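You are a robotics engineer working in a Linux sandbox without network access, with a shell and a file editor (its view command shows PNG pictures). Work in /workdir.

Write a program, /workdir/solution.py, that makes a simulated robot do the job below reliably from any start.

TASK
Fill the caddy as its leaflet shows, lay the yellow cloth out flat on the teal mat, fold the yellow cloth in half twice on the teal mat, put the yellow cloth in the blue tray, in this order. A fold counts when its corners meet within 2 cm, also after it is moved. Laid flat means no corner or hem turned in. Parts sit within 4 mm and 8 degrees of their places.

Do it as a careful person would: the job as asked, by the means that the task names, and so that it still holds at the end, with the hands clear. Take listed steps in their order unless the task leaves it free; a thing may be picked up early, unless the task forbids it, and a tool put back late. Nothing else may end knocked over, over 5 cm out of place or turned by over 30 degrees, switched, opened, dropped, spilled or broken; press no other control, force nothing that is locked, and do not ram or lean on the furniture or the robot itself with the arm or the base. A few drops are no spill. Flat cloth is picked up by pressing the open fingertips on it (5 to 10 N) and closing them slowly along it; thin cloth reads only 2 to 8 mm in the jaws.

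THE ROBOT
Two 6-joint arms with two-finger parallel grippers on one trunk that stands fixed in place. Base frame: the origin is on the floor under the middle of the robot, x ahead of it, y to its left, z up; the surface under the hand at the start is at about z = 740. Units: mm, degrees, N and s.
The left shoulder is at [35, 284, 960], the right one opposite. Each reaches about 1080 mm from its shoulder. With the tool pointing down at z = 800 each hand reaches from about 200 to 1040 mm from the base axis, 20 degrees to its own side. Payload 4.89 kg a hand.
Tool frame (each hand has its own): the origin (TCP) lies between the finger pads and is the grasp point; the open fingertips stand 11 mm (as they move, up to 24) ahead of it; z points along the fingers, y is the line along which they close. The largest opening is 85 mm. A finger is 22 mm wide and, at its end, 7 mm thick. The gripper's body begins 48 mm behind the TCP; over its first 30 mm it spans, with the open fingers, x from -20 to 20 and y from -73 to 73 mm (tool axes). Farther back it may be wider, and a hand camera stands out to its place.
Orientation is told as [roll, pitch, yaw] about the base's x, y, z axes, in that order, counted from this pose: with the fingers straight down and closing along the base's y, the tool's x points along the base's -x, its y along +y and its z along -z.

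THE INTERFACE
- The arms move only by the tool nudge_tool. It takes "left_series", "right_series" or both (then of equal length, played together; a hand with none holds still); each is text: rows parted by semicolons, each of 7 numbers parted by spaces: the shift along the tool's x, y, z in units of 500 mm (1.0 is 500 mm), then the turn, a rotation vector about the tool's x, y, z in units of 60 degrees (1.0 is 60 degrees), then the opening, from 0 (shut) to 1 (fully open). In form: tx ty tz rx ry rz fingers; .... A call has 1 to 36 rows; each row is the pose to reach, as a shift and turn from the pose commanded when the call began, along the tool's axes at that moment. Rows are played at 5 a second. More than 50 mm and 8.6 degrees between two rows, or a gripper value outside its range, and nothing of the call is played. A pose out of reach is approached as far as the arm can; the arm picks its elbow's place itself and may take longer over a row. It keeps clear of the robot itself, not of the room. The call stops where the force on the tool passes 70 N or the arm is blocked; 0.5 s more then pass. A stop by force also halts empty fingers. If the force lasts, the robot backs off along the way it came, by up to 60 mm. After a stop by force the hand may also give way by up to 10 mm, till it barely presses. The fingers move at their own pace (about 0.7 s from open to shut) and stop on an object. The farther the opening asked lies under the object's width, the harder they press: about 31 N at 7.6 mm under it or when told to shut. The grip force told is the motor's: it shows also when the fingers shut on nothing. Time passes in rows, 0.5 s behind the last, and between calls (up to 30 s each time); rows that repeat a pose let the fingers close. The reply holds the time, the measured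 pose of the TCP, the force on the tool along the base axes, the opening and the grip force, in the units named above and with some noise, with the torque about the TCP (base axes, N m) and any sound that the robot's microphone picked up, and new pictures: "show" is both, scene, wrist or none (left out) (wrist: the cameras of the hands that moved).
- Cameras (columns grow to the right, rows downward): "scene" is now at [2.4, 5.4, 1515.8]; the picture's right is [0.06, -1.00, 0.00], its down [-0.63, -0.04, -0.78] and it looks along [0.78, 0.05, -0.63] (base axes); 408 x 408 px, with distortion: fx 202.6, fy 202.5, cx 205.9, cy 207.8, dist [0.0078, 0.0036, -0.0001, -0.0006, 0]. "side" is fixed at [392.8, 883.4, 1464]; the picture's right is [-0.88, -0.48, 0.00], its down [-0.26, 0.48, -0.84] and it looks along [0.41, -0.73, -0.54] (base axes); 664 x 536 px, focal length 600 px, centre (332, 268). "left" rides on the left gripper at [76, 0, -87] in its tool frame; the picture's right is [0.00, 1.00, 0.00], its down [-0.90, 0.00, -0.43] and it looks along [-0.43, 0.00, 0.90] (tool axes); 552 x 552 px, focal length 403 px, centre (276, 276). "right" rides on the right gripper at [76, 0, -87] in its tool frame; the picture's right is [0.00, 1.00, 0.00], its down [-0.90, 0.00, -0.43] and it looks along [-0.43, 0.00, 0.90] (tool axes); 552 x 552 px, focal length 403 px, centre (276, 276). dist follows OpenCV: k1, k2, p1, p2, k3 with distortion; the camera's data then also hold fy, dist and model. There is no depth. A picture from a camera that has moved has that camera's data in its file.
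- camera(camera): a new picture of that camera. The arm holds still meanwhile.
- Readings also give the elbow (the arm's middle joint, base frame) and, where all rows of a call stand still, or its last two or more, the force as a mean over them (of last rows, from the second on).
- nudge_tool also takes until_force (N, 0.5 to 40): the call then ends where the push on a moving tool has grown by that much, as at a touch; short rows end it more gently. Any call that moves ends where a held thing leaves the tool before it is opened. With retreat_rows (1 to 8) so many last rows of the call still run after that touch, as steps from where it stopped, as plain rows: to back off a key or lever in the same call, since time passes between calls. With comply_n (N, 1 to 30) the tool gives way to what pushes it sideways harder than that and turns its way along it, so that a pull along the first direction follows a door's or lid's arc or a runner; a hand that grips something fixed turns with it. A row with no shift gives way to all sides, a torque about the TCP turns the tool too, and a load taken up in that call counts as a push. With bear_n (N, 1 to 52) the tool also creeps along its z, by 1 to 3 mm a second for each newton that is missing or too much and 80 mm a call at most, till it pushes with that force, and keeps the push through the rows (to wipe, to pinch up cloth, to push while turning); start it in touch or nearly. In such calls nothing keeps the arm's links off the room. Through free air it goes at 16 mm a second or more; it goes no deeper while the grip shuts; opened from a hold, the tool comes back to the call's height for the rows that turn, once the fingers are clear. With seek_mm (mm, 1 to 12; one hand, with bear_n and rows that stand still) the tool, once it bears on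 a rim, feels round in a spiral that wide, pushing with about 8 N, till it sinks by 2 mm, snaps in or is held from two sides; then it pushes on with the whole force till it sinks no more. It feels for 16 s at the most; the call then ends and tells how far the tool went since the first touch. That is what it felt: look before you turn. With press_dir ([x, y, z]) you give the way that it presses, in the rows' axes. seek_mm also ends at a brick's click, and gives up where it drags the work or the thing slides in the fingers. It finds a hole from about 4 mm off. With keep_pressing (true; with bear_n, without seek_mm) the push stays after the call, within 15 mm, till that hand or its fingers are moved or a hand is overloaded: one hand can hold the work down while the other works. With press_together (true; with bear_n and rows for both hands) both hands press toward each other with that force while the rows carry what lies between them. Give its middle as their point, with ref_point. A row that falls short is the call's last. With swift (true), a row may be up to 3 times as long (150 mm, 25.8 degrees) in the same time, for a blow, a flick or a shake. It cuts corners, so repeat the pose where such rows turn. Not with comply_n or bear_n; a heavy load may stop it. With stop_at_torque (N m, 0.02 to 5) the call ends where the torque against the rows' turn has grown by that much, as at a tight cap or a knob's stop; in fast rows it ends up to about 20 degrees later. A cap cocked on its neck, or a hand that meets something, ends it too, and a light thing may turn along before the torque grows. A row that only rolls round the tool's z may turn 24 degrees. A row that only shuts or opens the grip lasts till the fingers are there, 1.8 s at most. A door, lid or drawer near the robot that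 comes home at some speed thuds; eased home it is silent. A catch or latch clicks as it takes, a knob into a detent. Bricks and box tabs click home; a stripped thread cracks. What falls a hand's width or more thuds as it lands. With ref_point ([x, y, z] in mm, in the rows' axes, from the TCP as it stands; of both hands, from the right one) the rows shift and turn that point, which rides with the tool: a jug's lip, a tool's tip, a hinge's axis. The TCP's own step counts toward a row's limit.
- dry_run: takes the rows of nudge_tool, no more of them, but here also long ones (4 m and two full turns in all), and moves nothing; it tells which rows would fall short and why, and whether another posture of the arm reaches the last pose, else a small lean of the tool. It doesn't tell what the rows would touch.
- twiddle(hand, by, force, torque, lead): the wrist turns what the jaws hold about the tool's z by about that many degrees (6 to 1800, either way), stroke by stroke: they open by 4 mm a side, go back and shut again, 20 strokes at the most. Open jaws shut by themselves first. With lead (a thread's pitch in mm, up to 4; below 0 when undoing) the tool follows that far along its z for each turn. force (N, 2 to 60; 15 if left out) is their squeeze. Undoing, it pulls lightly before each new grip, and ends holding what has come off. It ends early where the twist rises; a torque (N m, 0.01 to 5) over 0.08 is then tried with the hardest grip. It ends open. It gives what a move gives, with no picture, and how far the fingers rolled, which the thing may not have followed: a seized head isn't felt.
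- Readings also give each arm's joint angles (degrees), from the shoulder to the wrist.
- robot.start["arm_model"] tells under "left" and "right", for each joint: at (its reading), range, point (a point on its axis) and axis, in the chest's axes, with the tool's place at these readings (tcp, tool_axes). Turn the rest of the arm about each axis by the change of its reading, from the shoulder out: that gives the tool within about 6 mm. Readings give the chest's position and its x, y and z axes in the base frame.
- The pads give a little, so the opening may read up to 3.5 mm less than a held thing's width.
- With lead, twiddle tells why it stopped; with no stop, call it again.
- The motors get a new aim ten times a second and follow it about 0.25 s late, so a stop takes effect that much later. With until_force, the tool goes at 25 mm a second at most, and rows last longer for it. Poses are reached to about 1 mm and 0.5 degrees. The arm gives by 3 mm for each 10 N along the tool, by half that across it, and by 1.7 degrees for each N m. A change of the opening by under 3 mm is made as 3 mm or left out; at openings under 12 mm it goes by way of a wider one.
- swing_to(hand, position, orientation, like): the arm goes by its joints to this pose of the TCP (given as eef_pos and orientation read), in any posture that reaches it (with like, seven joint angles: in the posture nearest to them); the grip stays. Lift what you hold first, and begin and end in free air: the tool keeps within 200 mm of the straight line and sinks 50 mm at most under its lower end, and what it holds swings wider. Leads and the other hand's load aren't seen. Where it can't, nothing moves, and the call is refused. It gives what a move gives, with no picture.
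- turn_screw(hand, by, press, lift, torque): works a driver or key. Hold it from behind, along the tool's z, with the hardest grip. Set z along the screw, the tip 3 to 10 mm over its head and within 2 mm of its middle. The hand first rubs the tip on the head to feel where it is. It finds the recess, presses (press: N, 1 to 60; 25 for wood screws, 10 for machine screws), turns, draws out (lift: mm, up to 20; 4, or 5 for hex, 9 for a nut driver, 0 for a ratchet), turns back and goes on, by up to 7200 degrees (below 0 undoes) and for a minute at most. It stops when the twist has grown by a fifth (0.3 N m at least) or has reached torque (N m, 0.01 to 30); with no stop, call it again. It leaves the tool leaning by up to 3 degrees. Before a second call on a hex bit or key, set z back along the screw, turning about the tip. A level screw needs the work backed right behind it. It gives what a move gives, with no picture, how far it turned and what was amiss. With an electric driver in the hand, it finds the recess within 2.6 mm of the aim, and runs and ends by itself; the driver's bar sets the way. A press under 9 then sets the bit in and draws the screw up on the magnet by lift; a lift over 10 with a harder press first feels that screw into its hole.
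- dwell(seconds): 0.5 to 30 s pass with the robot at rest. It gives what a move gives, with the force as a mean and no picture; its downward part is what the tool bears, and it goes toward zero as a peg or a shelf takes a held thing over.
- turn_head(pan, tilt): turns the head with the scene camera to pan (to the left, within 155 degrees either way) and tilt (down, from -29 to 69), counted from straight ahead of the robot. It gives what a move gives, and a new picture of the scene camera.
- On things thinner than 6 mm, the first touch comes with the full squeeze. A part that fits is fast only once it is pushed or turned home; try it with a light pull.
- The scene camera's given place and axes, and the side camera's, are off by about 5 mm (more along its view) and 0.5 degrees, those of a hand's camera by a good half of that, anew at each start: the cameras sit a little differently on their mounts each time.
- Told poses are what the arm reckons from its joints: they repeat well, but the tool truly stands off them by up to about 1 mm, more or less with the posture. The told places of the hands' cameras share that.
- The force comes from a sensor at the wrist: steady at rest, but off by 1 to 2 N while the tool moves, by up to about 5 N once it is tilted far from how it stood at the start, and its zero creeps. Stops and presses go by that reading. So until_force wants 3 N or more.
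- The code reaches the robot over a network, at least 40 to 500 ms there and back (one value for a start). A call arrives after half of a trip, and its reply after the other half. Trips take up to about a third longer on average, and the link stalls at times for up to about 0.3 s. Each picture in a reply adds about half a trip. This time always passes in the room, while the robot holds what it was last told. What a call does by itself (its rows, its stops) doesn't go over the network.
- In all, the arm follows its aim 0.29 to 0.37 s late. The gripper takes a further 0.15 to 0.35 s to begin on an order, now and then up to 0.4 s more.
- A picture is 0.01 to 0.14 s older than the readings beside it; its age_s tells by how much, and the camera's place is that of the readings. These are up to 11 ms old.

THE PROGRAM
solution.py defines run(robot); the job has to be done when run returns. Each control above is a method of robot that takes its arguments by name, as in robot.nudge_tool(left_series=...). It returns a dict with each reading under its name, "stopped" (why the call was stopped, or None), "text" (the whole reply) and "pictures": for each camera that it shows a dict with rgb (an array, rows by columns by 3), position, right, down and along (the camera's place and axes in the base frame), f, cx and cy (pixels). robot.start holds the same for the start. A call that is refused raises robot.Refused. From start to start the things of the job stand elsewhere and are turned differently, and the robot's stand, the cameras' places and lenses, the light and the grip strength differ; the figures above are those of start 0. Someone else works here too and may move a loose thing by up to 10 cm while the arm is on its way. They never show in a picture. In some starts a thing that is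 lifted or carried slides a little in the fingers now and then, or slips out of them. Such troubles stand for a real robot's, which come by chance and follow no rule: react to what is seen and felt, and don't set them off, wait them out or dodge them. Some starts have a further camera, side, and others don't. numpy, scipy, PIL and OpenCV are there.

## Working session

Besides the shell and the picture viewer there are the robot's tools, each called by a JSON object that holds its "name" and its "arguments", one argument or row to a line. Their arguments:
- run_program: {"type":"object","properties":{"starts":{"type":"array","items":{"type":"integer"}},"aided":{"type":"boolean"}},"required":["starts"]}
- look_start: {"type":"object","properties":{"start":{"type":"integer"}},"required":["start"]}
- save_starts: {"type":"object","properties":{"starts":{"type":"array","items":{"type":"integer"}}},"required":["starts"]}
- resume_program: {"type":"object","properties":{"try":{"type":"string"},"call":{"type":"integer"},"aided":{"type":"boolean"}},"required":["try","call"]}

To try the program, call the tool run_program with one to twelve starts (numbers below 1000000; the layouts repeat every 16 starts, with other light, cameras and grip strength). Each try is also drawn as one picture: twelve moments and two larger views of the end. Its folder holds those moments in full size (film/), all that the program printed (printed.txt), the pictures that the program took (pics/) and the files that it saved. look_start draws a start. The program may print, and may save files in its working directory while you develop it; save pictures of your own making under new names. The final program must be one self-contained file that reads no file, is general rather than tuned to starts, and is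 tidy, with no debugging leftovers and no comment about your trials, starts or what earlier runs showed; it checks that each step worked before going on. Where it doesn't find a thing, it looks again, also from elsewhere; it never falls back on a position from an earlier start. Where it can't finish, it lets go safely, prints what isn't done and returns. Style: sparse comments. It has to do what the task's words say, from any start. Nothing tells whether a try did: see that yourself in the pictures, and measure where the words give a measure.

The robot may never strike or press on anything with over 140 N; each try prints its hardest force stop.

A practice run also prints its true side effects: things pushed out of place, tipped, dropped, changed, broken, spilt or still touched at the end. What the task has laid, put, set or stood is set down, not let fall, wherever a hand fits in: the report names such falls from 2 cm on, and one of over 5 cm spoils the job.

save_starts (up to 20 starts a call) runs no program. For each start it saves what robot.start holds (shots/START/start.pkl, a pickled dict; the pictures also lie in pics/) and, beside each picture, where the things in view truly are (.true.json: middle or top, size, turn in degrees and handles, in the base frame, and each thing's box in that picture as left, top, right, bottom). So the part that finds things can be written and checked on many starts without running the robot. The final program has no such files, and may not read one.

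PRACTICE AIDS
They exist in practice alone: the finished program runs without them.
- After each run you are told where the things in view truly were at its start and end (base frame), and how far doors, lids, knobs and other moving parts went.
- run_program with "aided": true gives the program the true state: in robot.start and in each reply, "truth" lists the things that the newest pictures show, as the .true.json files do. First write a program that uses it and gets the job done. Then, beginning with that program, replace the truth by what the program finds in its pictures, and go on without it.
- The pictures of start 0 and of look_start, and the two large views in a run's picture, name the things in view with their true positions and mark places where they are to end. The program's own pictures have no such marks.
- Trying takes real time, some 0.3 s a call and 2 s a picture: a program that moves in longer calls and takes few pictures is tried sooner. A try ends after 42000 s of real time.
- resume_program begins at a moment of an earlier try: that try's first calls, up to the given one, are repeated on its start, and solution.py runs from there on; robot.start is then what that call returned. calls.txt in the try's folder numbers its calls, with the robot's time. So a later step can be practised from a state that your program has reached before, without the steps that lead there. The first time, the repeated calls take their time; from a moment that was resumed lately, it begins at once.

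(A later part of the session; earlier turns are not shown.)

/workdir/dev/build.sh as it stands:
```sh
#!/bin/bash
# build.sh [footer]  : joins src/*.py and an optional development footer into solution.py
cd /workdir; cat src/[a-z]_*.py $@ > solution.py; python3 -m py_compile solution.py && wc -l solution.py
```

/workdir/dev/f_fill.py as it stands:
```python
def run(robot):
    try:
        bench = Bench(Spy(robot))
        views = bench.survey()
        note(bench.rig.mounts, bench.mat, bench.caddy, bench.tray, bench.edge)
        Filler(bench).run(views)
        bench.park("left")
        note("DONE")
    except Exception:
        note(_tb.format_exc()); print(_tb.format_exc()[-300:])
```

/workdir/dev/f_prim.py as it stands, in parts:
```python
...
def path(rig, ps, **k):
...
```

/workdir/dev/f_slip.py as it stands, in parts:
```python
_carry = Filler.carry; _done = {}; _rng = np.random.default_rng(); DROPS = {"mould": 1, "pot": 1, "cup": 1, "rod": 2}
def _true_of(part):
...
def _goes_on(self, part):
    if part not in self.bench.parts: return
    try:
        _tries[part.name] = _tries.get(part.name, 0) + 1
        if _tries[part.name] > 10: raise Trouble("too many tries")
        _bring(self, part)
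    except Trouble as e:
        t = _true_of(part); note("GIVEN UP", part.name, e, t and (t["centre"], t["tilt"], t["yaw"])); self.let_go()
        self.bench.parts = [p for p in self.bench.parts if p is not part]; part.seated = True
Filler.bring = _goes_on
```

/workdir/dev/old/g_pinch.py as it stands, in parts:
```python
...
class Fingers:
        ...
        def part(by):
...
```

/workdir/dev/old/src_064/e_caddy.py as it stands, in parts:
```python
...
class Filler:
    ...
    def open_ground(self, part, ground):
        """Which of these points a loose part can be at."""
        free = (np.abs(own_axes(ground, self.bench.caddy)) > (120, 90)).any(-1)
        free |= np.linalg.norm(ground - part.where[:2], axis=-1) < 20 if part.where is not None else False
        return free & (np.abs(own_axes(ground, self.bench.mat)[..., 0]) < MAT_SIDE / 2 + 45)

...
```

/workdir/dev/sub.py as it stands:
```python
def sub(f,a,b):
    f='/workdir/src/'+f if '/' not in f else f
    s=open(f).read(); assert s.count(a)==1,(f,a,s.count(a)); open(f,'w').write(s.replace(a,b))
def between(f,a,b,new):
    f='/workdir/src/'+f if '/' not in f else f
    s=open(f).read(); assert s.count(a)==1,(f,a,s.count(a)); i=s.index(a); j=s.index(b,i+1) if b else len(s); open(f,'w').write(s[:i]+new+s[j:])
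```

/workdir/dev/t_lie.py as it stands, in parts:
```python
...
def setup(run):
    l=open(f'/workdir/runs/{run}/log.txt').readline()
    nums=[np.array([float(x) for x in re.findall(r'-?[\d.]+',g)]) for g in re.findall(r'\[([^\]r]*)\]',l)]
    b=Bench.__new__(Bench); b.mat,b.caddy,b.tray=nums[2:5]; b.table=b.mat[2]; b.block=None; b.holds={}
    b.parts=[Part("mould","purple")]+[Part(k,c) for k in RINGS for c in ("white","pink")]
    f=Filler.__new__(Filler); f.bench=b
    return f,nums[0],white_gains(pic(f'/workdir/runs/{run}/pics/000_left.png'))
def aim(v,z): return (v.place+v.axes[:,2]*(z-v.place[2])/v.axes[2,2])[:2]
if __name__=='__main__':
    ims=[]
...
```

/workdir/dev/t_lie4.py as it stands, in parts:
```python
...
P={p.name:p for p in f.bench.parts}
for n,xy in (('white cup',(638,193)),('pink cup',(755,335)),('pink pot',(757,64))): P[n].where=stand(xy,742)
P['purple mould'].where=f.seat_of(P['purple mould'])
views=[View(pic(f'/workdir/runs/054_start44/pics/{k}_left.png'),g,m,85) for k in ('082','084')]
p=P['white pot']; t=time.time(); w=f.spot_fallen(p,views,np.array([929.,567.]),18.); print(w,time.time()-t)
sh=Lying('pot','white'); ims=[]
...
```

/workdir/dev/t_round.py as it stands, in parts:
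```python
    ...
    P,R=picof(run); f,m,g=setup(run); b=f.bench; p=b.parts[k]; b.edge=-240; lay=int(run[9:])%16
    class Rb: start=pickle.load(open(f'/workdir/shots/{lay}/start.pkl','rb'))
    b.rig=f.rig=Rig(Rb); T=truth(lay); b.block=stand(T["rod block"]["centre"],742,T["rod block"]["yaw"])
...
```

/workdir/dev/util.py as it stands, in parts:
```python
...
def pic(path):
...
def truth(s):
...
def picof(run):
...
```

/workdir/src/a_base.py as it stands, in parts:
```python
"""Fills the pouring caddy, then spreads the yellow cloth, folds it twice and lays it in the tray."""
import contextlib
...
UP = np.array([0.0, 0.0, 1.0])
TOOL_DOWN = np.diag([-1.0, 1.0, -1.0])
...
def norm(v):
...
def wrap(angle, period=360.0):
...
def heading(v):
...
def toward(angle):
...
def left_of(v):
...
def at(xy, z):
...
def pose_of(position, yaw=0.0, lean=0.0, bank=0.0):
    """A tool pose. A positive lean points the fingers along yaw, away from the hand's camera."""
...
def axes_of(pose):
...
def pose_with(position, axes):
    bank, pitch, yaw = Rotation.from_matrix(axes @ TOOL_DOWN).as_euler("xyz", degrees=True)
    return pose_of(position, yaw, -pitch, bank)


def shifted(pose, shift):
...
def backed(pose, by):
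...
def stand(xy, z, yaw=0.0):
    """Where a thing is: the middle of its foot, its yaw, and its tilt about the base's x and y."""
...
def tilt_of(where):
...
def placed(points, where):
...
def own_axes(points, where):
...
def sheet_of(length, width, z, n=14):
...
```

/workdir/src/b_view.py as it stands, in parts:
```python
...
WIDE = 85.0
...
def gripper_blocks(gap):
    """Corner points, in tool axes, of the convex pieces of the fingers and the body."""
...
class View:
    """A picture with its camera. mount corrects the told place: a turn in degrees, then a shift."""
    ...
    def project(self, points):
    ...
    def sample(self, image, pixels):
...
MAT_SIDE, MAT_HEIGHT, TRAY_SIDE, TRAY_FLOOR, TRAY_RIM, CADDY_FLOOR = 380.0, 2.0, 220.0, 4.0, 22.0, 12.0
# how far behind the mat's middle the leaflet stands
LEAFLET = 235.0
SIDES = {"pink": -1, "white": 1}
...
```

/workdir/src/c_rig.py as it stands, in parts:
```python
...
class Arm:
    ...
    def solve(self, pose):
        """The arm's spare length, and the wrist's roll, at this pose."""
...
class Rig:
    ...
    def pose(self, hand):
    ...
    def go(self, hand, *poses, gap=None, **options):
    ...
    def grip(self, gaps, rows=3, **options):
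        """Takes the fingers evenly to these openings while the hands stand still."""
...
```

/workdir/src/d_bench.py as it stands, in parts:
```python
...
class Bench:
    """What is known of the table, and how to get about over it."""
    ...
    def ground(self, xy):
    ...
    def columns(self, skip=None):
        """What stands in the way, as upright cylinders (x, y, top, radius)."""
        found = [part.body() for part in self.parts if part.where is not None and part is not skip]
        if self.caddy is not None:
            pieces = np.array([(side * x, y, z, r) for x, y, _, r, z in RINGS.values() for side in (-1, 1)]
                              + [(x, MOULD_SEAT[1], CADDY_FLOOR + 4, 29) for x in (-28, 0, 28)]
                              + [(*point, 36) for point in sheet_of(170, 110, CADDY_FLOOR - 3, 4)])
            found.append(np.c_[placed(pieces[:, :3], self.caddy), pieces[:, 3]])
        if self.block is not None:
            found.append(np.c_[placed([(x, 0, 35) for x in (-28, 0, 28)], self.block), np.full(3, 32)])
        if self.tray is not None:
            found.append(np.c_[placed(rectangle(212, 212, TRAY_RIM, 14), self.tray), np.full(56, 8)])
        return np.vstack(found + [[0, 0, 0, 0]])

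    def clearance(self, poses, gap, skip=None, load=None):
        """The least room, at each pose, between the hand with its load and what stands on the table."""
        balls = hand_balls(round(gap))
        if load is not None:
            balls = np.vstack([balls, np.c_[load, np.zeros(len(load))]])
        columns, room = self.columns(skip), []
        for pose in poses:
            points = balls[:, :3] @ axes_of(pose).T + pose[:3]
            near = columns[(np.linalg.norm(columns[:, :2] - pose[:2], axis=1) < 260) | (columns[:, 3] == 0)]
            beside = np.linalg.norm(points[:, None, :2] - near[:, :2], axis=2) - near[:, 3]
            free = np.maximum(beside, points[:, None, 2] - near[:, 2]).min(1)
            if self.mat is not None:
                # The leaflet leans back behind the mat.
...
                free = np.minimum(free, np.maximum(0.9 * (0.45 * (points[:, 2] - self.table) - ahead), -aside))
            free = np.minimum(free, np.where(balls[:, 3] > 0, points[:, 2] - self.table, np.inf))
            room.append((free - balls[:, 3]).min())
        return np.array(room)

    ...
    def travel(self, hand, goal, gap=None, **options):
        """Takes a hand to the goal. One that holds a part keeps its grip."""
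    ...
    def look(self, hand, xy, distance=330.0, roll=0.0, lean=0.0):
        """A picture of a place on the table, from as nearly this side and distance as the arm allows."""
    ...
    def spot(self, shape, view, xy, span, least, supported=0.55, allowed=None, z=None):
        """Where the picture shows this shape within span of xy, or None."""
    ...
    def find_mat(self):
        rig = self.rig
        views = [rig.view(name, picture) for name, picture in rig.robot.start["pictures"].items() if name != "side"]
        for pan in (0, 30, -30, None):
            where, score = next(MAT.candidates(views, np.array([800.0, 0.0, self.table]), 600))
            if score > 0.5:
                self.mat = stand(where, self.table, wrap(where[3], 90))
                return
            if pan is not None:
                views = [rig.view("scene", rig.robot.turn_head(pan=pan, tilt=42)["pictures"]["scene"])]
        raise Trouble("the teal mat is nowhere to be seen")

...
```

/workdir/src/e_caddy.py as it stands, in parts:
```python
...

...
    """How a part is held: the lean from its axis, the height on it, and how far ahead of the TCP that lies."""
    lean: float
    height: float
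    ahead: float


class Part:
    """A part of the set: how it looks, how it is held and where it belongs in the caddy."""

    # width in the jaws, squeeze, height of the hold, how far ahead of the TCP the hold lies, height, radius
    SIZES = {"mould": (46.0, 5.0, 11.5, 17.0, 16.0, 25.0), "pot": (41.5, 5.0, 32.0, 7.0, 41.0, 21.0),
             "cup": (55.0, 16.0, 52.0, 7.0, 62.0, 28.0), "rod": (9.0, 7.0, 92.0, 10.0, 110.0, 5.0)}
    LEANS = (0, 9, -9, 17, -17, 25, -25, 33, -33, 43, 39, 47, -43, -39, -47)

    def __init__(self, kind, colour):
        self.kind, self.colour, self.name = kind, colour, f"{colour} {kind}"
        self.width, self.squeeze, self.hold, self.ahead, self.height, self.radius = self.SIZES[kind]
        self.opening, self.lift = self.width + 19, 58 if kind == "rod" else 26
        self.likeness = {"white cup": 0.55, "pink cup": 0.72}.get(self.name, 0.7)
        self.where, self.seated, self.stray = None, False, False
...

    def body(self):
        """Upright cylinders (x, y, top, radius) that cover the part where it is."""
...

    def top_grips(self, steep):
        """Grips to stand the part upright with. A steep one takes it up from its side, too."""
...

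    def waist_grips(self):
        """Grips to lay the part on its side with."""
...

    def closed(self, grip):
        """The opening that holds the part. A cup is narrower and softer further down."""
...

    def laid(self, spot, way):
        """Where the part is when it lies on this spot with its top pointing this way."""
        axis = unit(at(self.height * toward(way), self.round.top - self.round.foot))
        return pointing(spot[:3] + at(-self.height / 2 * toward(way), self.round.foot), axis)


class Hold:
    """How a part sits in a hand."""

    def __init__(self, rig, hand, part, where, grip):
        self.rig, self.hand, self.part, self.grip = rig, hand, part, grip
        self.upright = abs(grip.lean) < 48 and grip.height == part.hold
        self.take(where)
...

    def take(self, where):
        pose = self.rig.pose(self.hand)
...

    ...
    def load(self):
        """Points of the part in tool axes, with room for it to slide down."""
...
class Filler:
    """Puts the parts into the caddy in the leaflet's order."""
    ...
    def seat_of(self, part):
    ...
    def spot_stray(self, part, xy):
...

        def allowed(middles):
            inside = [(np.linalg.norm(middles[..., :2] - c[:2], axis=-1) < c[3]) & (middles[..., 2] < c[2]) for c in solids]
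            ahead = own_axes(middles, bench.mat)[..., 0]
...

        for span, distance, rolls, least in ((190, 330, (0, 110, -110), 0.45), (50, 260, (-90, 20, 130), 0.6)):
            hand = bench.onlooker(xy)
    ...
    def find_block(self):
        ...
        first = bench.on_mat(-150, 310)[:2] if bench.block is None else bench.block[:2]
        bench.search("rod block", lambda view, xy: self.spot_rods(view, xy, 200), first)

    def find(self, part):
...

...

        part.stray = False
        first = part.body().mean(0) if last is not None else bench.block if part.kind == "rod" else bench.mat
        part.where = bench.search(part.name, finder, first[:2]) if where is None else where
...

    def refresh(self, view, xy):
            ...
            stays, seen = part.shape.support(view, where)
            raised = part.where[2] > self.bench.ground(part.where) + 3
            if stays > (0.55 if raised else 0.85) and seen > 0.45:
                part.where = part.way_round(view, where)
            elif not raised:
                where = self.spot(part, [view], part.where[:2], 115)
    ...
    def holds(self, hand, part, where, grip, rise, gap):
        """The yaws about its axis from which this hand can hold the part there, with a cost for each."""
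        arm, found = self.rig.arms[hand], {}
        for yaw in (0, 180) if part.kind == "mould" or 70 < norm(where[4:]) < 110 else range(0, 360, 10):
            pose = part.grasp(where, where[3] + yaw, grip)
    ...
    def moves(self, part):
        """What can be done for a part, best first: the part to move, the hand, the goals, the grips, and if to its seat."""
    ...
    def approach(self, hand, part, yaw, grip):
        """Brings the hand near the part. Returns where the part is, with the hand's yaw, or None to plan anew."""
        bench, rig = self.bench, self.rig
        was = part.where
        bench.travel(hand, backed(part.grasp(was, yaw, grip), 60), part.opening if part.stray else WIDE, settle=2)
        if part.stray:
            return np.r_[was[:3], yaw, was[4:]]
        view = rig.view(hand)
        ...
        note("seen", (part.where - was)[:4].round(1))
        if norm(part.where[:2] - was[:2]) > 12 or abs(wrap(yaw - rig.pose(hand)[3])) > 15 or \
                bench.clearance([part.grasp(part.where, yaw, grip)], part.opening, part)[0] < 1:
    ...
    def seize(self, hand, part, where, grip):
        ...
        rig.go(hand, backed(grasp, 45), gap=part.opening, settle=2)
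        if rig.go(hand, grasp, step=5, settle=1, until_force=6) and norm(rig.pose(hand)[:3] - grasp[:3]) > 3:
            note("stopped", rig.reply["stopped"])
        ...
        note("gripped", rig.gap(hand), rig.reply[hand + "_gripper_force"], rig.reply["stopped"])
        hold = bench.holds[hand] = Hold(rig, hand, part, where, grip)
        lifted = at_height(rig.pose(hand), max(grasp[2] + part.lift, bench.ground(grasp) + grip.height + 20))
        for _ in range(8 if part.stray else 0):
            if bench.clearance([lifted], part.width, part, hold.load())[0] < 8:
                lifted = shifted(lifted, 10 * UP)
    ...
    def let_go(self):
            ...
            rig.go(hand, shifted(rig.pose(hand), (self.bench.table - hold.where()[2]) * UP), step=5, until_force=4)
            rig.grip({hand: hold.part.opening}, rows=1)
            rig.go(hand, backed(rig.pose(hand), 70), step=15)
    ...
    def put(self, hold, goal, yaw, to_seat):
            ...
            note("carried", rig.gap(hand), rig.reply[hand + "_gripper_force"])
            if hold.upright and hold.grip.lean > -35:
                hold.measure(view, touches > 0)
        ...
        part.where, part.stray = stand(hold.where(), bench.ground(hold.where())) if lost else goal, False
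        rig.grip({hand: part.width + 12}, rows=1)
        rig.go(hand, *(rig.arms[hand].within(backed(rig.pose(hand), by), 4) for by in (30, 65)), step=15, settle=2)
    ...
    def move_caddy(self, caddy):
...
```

View /workdir/out/m.png

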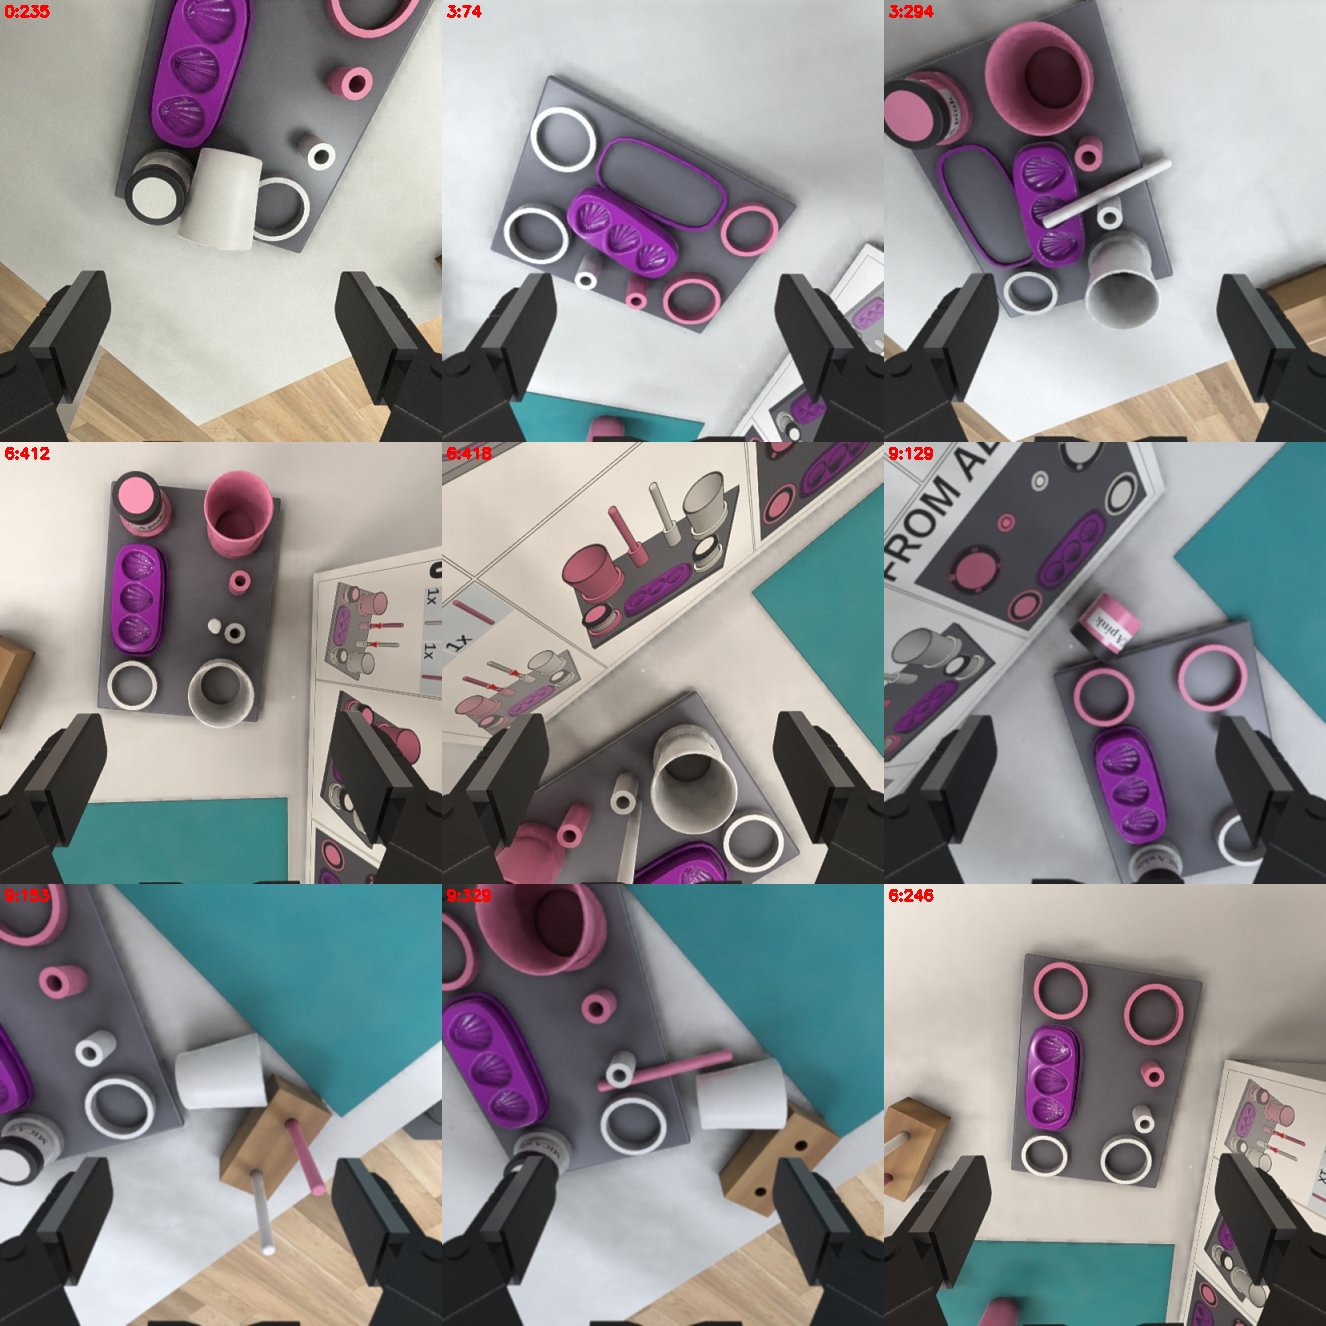

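```bash
cd /workdir/dev && cat > /tmp/leaf.py <<'E'
import sys; sys.path.insert(0,'/workdir/dev')
from t_lie import *
for run,ks in (('065_start6',(414,416,418)),('065_start9',(125,127,129)),('064_start74',(103,105))):
    P,R=picof(run); f,m,g=setup(run); b=f.bench; vs=[View(pic(P[n]),g,m,85) for n in ks]; res=[]
    y0=own_axes(aim(vs[0],740),b.mat)[1]
    Y,Zz=np.meshgrid(np.arange(y0-160,y0+20,2.),np.arange(4,110,2.))
    for x0 in range(195,250,2):
        for s in np.arange(.1,1.1,.04):
            pts=placed(np.dstack([x0+s*Zz,Y,Zz]),b.mat); I=[v.sample(v.smooth,v.project(pts)).mean(2) for v in vs]; C=[v.sample(v.clear,v.project(pts))>.99 for v in vs]
            c=[np.corrcoef(I[i][k],I[j][k])[0,1] for i,j in itertools.combinations(range(len(vs)),2) if (k:=C[i]&C[j]).sum()>500]
            if c: res.append((np.mean(c),x0,s))
    print(run,np.round(sorted(res)[-1],2)*[100,1,100])
E
python3 /tmp/leaf.py; grep -n "LEAFLET\|MAT_SIDE / 2" ../src/*.py | cut -c1-170
```

```text
065_start6 [ 95. 207.  62.]
065_start9 [ 96. 227.  58.]
064_start74 [ 98. 223.  58.]
../src/b_view.py:250:LEAFLET = 235.0
../src/d_bench.py:37:        return self.table + MAT_HEIGHT * (np.abs(own_axes(xy, self.mat)).max() < MAT_SIDE / 2 + 12)
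../src/d_bench.py:69:                ahead, aside = (own_axes(points, self.mat) - (LEAFLET, -110)).T
../src/d_bench.py:177:        steps = -MAT_SIDE / 2 - np.arange(6.0, 200.0)
../src/d_bench.py:214:            first = self.on_mat(-MAT_SIDE / 2, 0)[:2]
../src/e_caddy.py:175:        return free & (np.abs(own_axes(ground, self.bench.mat)[..., 0]) < LEAFLET)
../src/e_caddy.py:195:            return (ahead > bench.edge) & (ahead < LEAFLET - 20) & (middles[..., 2] > bench.table + 2) & ~np.any(inside, 0)
../src/e_caddy.py:202:                view.hide_beyond(*(bench.on_mat(LEAFLET - 8, y) for y in (0, 100)))
../src/f_outline.py:38:        on_mat = np.abs(ground).max(-1) < MAT_SIDE / 2 - 6
../src/h_cloth.py:179:            if middle[0] + behind > -MAT_SIDE / 2 - 12:
../src/h_cloth.py:181:                behind = 15 - MAT_SIDE / 2 - goal[0]
../src/h_cloth.py:311:        middle, hang = np.array([-MAT_SIDE / 2 + 38, self.lane]), CLOTH_SIDE - self.DEPTH
../src/h_cloth.py:333:                if np.abs(outline.points).max() < MAT_SIDE / 2 + 4 and outline.flat(lenience=max(0, lays - 1)):
```

```bash
cd /workdir/dev && cat > /tmp/ed2.py <<'E'
import sys; sys.path.insert(0,'/workdir/dev')
from sub import *
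sub('a_base.py','''    bank, pitch, yaw = Rotation.from_matrix(axes @ TOOL_DOWN).as_euler("xyz", degrees=True)
    return pose_of(position, yaw, -pitch, bank)''','''    ahead, aside, up = (axes @ TOOL_DOWN).T
    return pose_of(position, heading(ahead), heading([norm(ahead[:2]), ahead[2]]), heading([up[2], aside[2]]))''')
sub('b_view.py','''# how far behind the mat's middle the leaflet stands
LEAFLET = 235.0''','''# how far behind the mat's middle the leaflet stands at the least
LEAFLET = 205.0''')
sub('d_bench.py','0.9 * (0.45 * (points','0.87 * (0.58 * (points')
sub('e_caddy.py','[..., 0]) < LEAFLET)','[..., 0]) < MAT_SIDE / 2 + 45)')
sub('e_caddy.py','''            ahead = own_axes(middles, bench.mat)[..., 0]
            return (ahead > bench.edge) & (ahead < LEAFLET - 20) & (middles[..., 2] > bench.table + 2) & ~np.any(inside, 0)''','''            ahead, above = own_axes(middles, bench.mat)[..., 0], middles[..., 2] - bench.table
            return (ahead > bench.edge) & (ahead < LEAFLET) & (above > shape.foot - 3) & ~np.any(inside, 0)''')
sub('e_caddy.py','LEAFLET - 8','LEAFLET - 3')
sub('e_caddy.py','(-90, 20, 130), 0.6)','(-90, 20, 130), 0.55)')
between('e_caddy.py','class Clasp(','class Part:','''class Clasp(NamedTuple):
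    """How a part is held."""
    width: float
    squeeze: float
    height: float  # of the held point on the part
    ahead: float  # how far ahead of the TCP that point lies
    along: float = 0.0  # how far it lies from the mould's middle
    lean: float = 0.0  # the tool's lean and bank are counted from the part's own upright
    bank: float = 0.0
    play: float = 19.0

    @property
    def opening(self):
        return self.width + self.play


''')
between('e_caddy.py','    # width in the jaws, squeeze','        self.likeness','''    # the usual clasp, height, radius
    SIZES = {"mould": (Clasp(46.0, 5.0, 11.5, 17.0), 16.0, 25.0), "pot": (Clasp(41.5, 5.0, 32.0, 7.0), 41.0, 21.0),
             "cup": (Clasp(55.0, 16.0, 52.0, 7.0), 62.0, 28.0), "rod": (Clasp(9.0, 7.0, 92.0, 10.0), 110.0, 5.0)}
    LEANS = (0, 9, -9, 17, -17, 25, -25, 33, -33, 43, 39, 47, -43, -39, -47)

    def __init__(self, kind, colour):
        self.kind, self.colour, self.name = kind, colour, f"{colour} {kind}"
        self.clasp, self.height, self.radius = self.SIZES[kind]
        self.lift = 58 if kind == "rod" else 26
''')
between('e_caddy.py','    def top_grips(','    def laid(','''    def top_clasps(self, steep):
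        """Ways to hold the part so that it can be stood upright. The steep ones take it up from its side, too."""
        return [self.clasp._replace(lean=lean, play=play) for play in ((19, 10) if self.stray else (19,))
                for lean in self.LEANS if abs(lean) < 35 or steep]

    def other_clasps(self):
        """Ways to hold it that only serve to lay it somewhere else: off its middle, round its waist, or by its ends."""
        usual, middle = self.clasp._replace(play=10), self.height / 2
        if self.kind == "mould":
            return [usual._replace(along=along, ahead=usual.ahead - less, lean=lean, play=8) for less in (0, 4)
                    for lean in self.LEANS[:9] for along in sorted(range(-42, 43, 6), key=abs)]
        shares = (0.5, 0.3, 0.7, 0.1, 0.9)
        widths = [2 * (self.round.foot + share * (self.round.top - self.round.foot)) for share in shares]
        waists = [usual._replace(width=width, height=share * self.height, lean=way * (90 + lean))
                  for share, width in zip(shares, widths) for lean in self.LEANS for way in (1, -1)]
        ends = [usual._replace(width=self.height, squeeze=6, height=middle, bank=bank) for bank in (90, -90)]
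        return [clasp._replace(ahead=usual.ahead + more) for more in (0, 6) for clasp in waists + ends * (self.kind != "rod")]

    def grasp(self, where, yaw, clasp):
        axes = axes_of(pose_of((0, 0, 0), yaw, clasp.lean, clasp.bank))
        if self.kind == "mould":
            held = where[:3] + at(clasp.along * toward(where[3]), clasp.height + 11 * abs(axes[2, 0]))
            return backed(pose_of(held, yaw, clasp.lean), clasp.ahead)
        tilt = tilt_of(where)
        grasp = backed(pose_with(where[:3] + clasp.height * tilt[:, 2], tilt @ axes), clasp.ahead)
        # The fingertips go no lower than the part does.
        underside = where[2] + min(0.0, self.height * tilt[2, 2]) - self.round.foot * norm(tilt[:2, 2])
        tips = grasp[2] + (gripper_blocks(clasp.width)[0] @ (tilt @ axes)[2]).min()
        return shifted(grasp, max(0.0, underside + 0.5 - tips) * UP)

''')
sub('e_caddy.py','ahead=usual.ahead - less, lean=lean, play=8) for less in (0, 4)','ahead=usual.ahead + more, lean=lean, play=8) for more in (0, 3)')
sub('e_caddy.py','''        """Where the part is when it lies on this spot with its top pointing this way."""
''','''        """Where the part is when it lies on this spot, a round one with its top pointing this way."""
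        if self.kind == "mould":
            return stand(spot, spot[2], 2 * way)
''')
between('e_caddy.py','    def __init__(self, rig, hand, part, where, grip):','    def take(self','''    def __init__(self, rig, hand, part, where, clasp):
        self.rig, self.hand, self.part, self.clasp = rig, hand, part, clasp
        self.usual = clasp in part.top_clasps(True)
        self.take(where)
        self.foot[1] = -clasp.height * self.axes[1, 2]

''')
import re
f='/workdir/src/e_caddy.py'; s=open(f).read()
s=s.replace('.upright','.usual').replace('part.hold','self.clasp.height').replace('top_grips','top_clasps').replace('waist_grips','other_clasps').replace('hold.grip','hold.clasp')
s=re.sub(r'(?<!rig\.)\bgrip\b(?!\()','clasp',s); s=re.sub(r'\bgrips\b','clasps',s)
open(f,'w').write(s)
sub('e_caddy.py','''    def holds(self, hand, part, where, clasp, rise, gap):''','''    def holds(self, hand, part, where, clasp):''')
sub('e_caddy.py','''        for yaw in (0, 180) if part.kind == "mould" or 70 < norm(where[4:]) < 110 else range(0, 360, 10):''',
'''        rise, gap = (part.lift + 14, clasp.opening) if where is part.where else (part.rim + 24, clasp.width + 12)
        for yaw in (0, 180) if part.kind == "mould" or 70 < norm(where[4:]) < 110 and not clasp.bank else range(0, 360, 10):''')
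sub('e_caddy.py','clasp, part.lift + 14, part.opening)','clasp)')
sub('e_caddy.py','goal, clasp, part.rim + 24, part.width + 12)','goal, clasp)')
sub('e_caddy.py','hold.clasp, part.rim + 24, part.width + 12)','hold.clasp)')
sub('e_caddy.py','moved.top_clasps(moved.stray), False','moved.top_clasps(moved.stray and moved.kind != "mould"), False')
sub('e_caddy.py','''        where = self.approach(hand, moved, pick_yaw, clasp)
        hold = None if where is None else self.seize(hand, moved, where, clasp)''','''        pick_yaw = self.approach(hand, moved, pick_yaw, clasp)
        hold = None if pick_yaw is None else self.seize(hand, moved, pick_yaw, clasp)''')
sub('e_caddy.py','''"""Brings the hand near the part. Returns where the part is, with the hand's yaw, or None to plan anew."""''','''"""Brings the hand near the part and has a last look. Returns the yaw to take it from, or None to plan anew."""''')
sub('e_caddy.py','''        was = part.where
        bench.travel(hand, backed(part.grasp(was, yaw, clasp), 60), part.opening if part.stray else WIDE, settle=2)
        if part.stray:
            return np.r_[was[:3], yaw, was[4:]]''','''        was = part.where
        bench.travel(hand, backed(part.grasp(was, yaw, clasp), 60), clasp.opening if part.stray else WIDE, settle=2)
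        if part.stray:
            return yaw''')
between('e_caddy.py','''        if norm(part.where[:2] - was[:2]) > 12 or''','''        if rig.go(hand, grasp, step=5''','''        stayed = norm(part.where[:2] - was[:2]) < 12 and abs(wrap(yaw - rig.pose(hand)[3])) < 15
        return yaw if stayed and bench.clearance([part.grasp(part.where, yaw, clasp)], clasp.opening, part)[0] > 1 else None

    def seize(self, hand, part, yaw, clasp):
        """Closes on the part and lifts it clear; returns the hold, or None if the fingers met something on the way."""
        bench, rig, grasp = self.bench, self.rig, part.grasp(part.where, yaw, clasp)
        rig.go(hand, backed(grasp, 45), gap=clasp.opening, settle=2)
''')
sub('e_caddy.py','part.closed(clasp)','clasp.width - clasp.squeeze')
sub('e_caddy.py','''        hold = bench.holds[hand] = Hold(''','''        where = np.r_[part.where[:3], yaw, part.where[4:]]
        if part.kind == "mould":
            # The jaws level it across, but not lengthwise.
            across = left_of(toward(yaw))
            where = np.r_[part.where[:4], (part.where[4:] @ across) * across]
        hold = bench.holds[hand] = Hold(''')
sub('e_caddy.py','[lifted], part.width,','[lifted], clasp.width,')
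sub('e_caddy.py','hold.part.opening','hold.clasp.opening')
sub('e_caddy.py','rig.grip({hand: part.width + 12}','rig.grip({hand: hold.clasp.width + 12}')
sub('e_caddy.py','''        part.stray = False
        first''','''        part.stray = part.kind == "mould"
        first''')
sub('e_caddy.py','''            raised = part.where[2] > self.bench.ground(part.where) + 3
            if stays > (0.55 if raised else 0.85) and seen > 0.45:''','''            if stays > 0.85 and seen > 0.45:''')
sub('e_caddy.py','            elif not raised:','            else:')
sub('d_bench.py','''            found.append(np.c_[placed([(x, 0, 35) for x in (-28, 0, 28)], self.block), np.full(3, 32)])''','''            found.append(np.c_[placed(sheet_of(80, 30, 35, 4), self.block), np.full(16, 14)])''')
sub('./f_slip.py','self.bench.parts = [p for p in self.bench.parts if p is not part]; part.seated = True','part.seated = True; part.body = (lambda b: lambda: b)(part.body())')
E
python3 /tmp/ed2.py; grep -n "part.width\|part.opening\|\.squeeze" ../src/*.py | cut -c1-120
cat > t_plan.py <<'E'
from t_lie import *
def bench(lay,k):
    class Rb: start=pickle.load(open(f'/workdir/shots/{lay}/start.pkl','rb'))
    b=Bench(Rb); T=truth(lay); f=Filler(b); y0=T['teal mat']['top'][1]
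    b.mat=stand((820,y0),740); b.tray=stand((730,y0-335),740); b.edge=-240.
    b.caddy=stand(T["pouring caddy"]["centre"],740,T["pouring caddy"]["yaw"]); b.block=stand(T["rod block"]["centre"],740,T["rod block"]["yaw"])
    for i,p in enumerate(b.parts):
        t=next(t for n,t in T.items() if (n.startswith(p.colour) or p.kind=='mould') and p.kind in n and 'block' not in n)
        p.where,p.seated=(f.seat_of(p),True) if i<k else (stand(t['centre'],745 if p.kind=='rod' else 742,t['yaw']*(p.kind=='mould')),False)
    return f,b,b.parts[k]
def plan(f,p):
    t=time.time()
    for moved,hand,goals,cl,to_seat in f.moves(p):
        pl=f.plan(hand,moved,goals,cl)
        if pl: return moved.name,hand,to_seat,tuple(np.round(pl[1]).tolist()),moved.grasp(moved.where,pl[2],pl[1]),round(time.time()-t,1)
    return None,round(time.time()-t,1)
if __name__=='__main__':
  if len(sys.argv)>1:
    for a in sys.argv[2:]:
        s,n=map(int,a.split(':')); run=f'{sys.argv[1]}_start{s}'
        l=next(l for l in open(f'/workdir/runs/{run}/log.txt') if l.startswith(f'[{n} ') and 'found' in l); w=l.split('found ')[1].split()
        k=['purple mould','white pot','pink pot','white cup','pink cup','white rod','pink rod'].index(' '.join(w[:2]))
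        f,b,p=bench(s%16,k); b0=setup(run)[0].bench; b.caddy,b.mat,b.table=b0.caddy,b0.mat,b0.table; f.move_caddy(b.caddy)
        p.where=np.array([float(x) for x in re.findall(r'-?[\d.]+',l.split('[')[2])]); p.stray=True
        print(a,p.where,plan(f,p))
  else:
    for lay in range(16):
        print(lay,end=' ')
        for k in range(7):
            f,b,p=bench(lay,k); r=plan(f,p); print('NONE' if r[0] is None else f"{r[1][0]}{'S' if r[2] else 'm'}{r[3][5]:.0f}{'!'*(r[0]!=p.name)}",end=' ')
        print()
E
python3 t_plan.py 065 0:235 3:74 9:129 9:153; python3 t_plan.py
```

```text
../src/e_caddy.py:413:            if not rig.grip({hand: clasp.width - clasp.squeeze}, rows=3):
0:235 [850.8 455.7 772.6 131.5 -54.5 -48.2] ('white cup', 'left', False, (62.0, 6.0, 31.0, 7.0, 0.0, 0.0, 90.0, 10.0), array([832.6, 476.3, 788.5,  41.5,  -0. ,  17.2]), 0.6)
3:74 [844.4 600.  752.9 336.2  -1.9   0.8] ('purple mould', 'left', False, (46.0, 5.0, 12.0, 17.0, 18.0, 0.0, 0.0, 8.0), array([860.9, 592.7, 781.4, 336.2,   0. ,   0. ]), 0.7)
9:129 [1010.3  348.4  760.    94.5  -88.3   -7. ] (None, 0.6)
9:153 [ 759.7  356.7  762.  -124.    70.2  -47.4] ('white cup', 'left', False, (47.0, 16.0, 19.0, 7.0, 0.0, -90.0, 0.0, 10.0), array([749.7, 341.9, 770.7,  56. ,  -5.3,  -0. ]), 0.6)
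0 lS0 lS0 lS0 lS17 lS0 lS0 lS0 
1 lm-17 lS0 lS0 lS0 lS0 lS0 lS0 
2 lS0 lS0 lS9 lS0 lS0 lS0 lS0 
3 lS0 lS0 lS9 lS0 lS0 lS0 lS0 
4 lS0 lS0 lS0 lS0 lS0 lS0 lS0 
5 lS0 lS0 lS9 lS0 lS0 lS0 lS0 
6 lS9 lS0 lS0 lS0 lS9 lS-9 lS-9 
7 lS0 lS0 lS9 lS0 lS0 lS0 lS0 
8 lS0 lS0 lS9 lS0 lS0 lS0 lS0 
9 lS17 lS0 lS0 lS0 lS0 lS0 lS0 
10 lS0 lS0 lS0 lS0 lS17 lS-9 lS-9 
11 rm9 lS0 lS25 lS9 rS17 lS0 lS0 
12 lS0 lS0 lS9 lS0 lS0 lS0 lS0 
13 lS0 lS0 lS0 lS9 lS9 lS0 lS0 
14 lS0 lS0 lS0 lS0 lS0 lS0 lS0 
15 lS0 lS0 lS9 lS0 lS9 lS0 lS0 
```

```bash
cd /workdir/dev && sed -i 's/sheet_of(80, 30, 35, 4), self.block), np.full(16, 14)/sheet_of(80, 30, 35, 6), self.block), np.full(36, 14)/' ../src/d_bench.py && grep -h "found purple" ../runs/065_start*/log.txt | cut -c1-90; python3 - <<'E'
import sys; sys.argv=['x']
from t_plan import *
f,b,p=bench(9,2); p.where=np.array([1010.3,348.4,760.,94.5,-88.3,-7.]); p.stray=True
c=[c for c in p.other_clasps() if c.bank][0]; arm=b.rig.arms['left']
for c in [c for c in p.other_clasps() if c.bank][:2]:
  for yaw in range(0,360,10):
    g=p.grasp(p.where,p.where[3]+yaw,c)
    if norm(g[4:])<51: print(g,round(arm.solve(shifted(g,40*UP))[0]),round(arm.solve(g)[1]),b.clearance([g,backed(g,25)],c.opening,p))
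E
```

```text
[41 96s 70r] found purple mould False [903.7 389.2 758.5 279.2 -4.4 -0.8] | 
[59 135s 101r] found purple mould False [907.5 442.9 755 306.1 1.8 4.1] | 
[74 180s 135r] found purple mould False [844.4 600 752.9 336.2 -1.9 0.8] | 
[41 100s 70r] found purple mould False [862.8 533.4 760.8 124.3 0.3 -0.1] | 
[58 135s 104r] found purple mould False [857.7 610 752.6 84.9 2.9 1.2] | 
[75 168s 132r] found purple mould False [858.1 609.8 753.3 85.1 2.8 0.1] | 
[92 200s 162r] found purple mould False [857.6 609.9 753.2 84.2 0.6 0.2] | 
[109 233s 193r] found purple mould False [858.1 610 753.4 85.2 2.4 -0.3] | 
[126 266s 224r] found purple mould False [858 610.1 753.4 85.2 2.8 0.2] | 
[143 299s 256r] found purple mould False [857.8 610.1 753.4 84.7 2.1 -0.4] | 
[164 337s 297r] found purple mould False [858.6 609.6 753.1 84.4 2.8 -0.3] | 
[181 370s 328r] found purple mould False [857.9 609.9 753.2 84.5 0.3 1 ] | 
[198 402s 357r] found purple mould False [858 609.9 753.6 85.5 2.3 0.5] | 
[38 94s 64r] found purple mould False [782.4 154 742 262.3 0 0 ] | 
[55 133s 100r] found purple mould False [890.7 451.9 753.8 332.1 -0.3 2.2] | 
[1003.3  368.3  765.     2.8   50.     2.2] 127 -1 [-34.6 -28. ]
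[1004.2  368.3  765.9    3.3   40.     1.9] 112 -1 [-24.1  -5. ]
[1005.2  368.4  766.6    3.7   30.     1.6] 87 -1 [-1.7  4.2]
[1006.3  368.5  767.1    4.    20.     1.5] 54 -1 [-3.1  6.7]
[1007.5  368.6  767.4    4.3   10.     1.4] 15 0 [-3.5  9.1]
[1008.7  368.7  767.5    4.5    0.     1.4] -29 0 [-1.8 11.1]
[1009.9  368.8  767.4    4.8  -10.     1.4] -75 0 [-7.   1.7]
[1011.1  368.9  767.1    5.   -20.     1.5] -122 0 [-31.5 -27.1]
[1012.2  369.   766.6    5.4  -30.     1.6] -168 1 [-55.3 -55.2]
[1013.2  369.1  765.9    5.7  -40.     1.9] -212 1 [-77.5 -81.8]
[1014.   369.1  765.     6.2  -49.9    2.2] -253 1 [ -97.6 -106.1]
[1003.3  368.3  765.  -177.2  -50.    -2.2] 127 179 [-7.  -1.1]
[1004.2  368.3  765.9 -176.7  -40.    -1.9] 112 179 [0.9 1.6]
[1005.2  368.4  766.6 -176.3  -30.    -1.6] 87 179 [-0.6  4.2]
[1006.3  368.5  767.1 -176.   -20.    -1.5] 54 179 [-3.1  6.7]
[1007.5  368.6  767.4 -175.7  -10.    -1.4] 15 180 [-3.5  9.1]
[1008.7  368.7  767.5 -175.5   -0.    -1.4] -29 180 [-22.8 -10.2]
[1009.9  368.8  767.4 -175.2   10.    -1.4] -75 -180 [-46.1 -37.5]
[1011.1  368.9  767.1 -175.    20.    -1.5] -122 -180 [-68.2 -63.8]
[1012.2  369.   766.6 -174.6   30.    -1.6] -168 -179 [-88.4 -88.3]
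[1013.2  369.1  765.9 -174.3   40.    -1.9] -212 -179 [-106.2 -110.5]
[1014.   369.1  765.  -173.8   49.9   -2.2] -253 -179 [-121.  -129.5]
```

```bash
cd /workdir && sed -i 's/for more in (0, 6) for clasp/for more in (0, 9) for clasp/' src/e_caddy.py && sed -i 's/"rod": 2/"rod": 1/' dev/f_slip.py && (cd dev; python3 t_plan.py 065 9:129) && dev/build.sh dev/f_common.py dev/f_slip.py dev/f_fill.py
```

```text
9:129 [1010.3  348.4  760.    94.5  -88.3   -7. ] ('pink pot', 'left', False, (41.0, 6.0, 20.0, 16.0, 0.0, 0.0, 90.0, 10.0), array([1005.9,  368.2,  776.3,    4.3,   10. ,    1.4]), 0.2)
2377 solution.py
```

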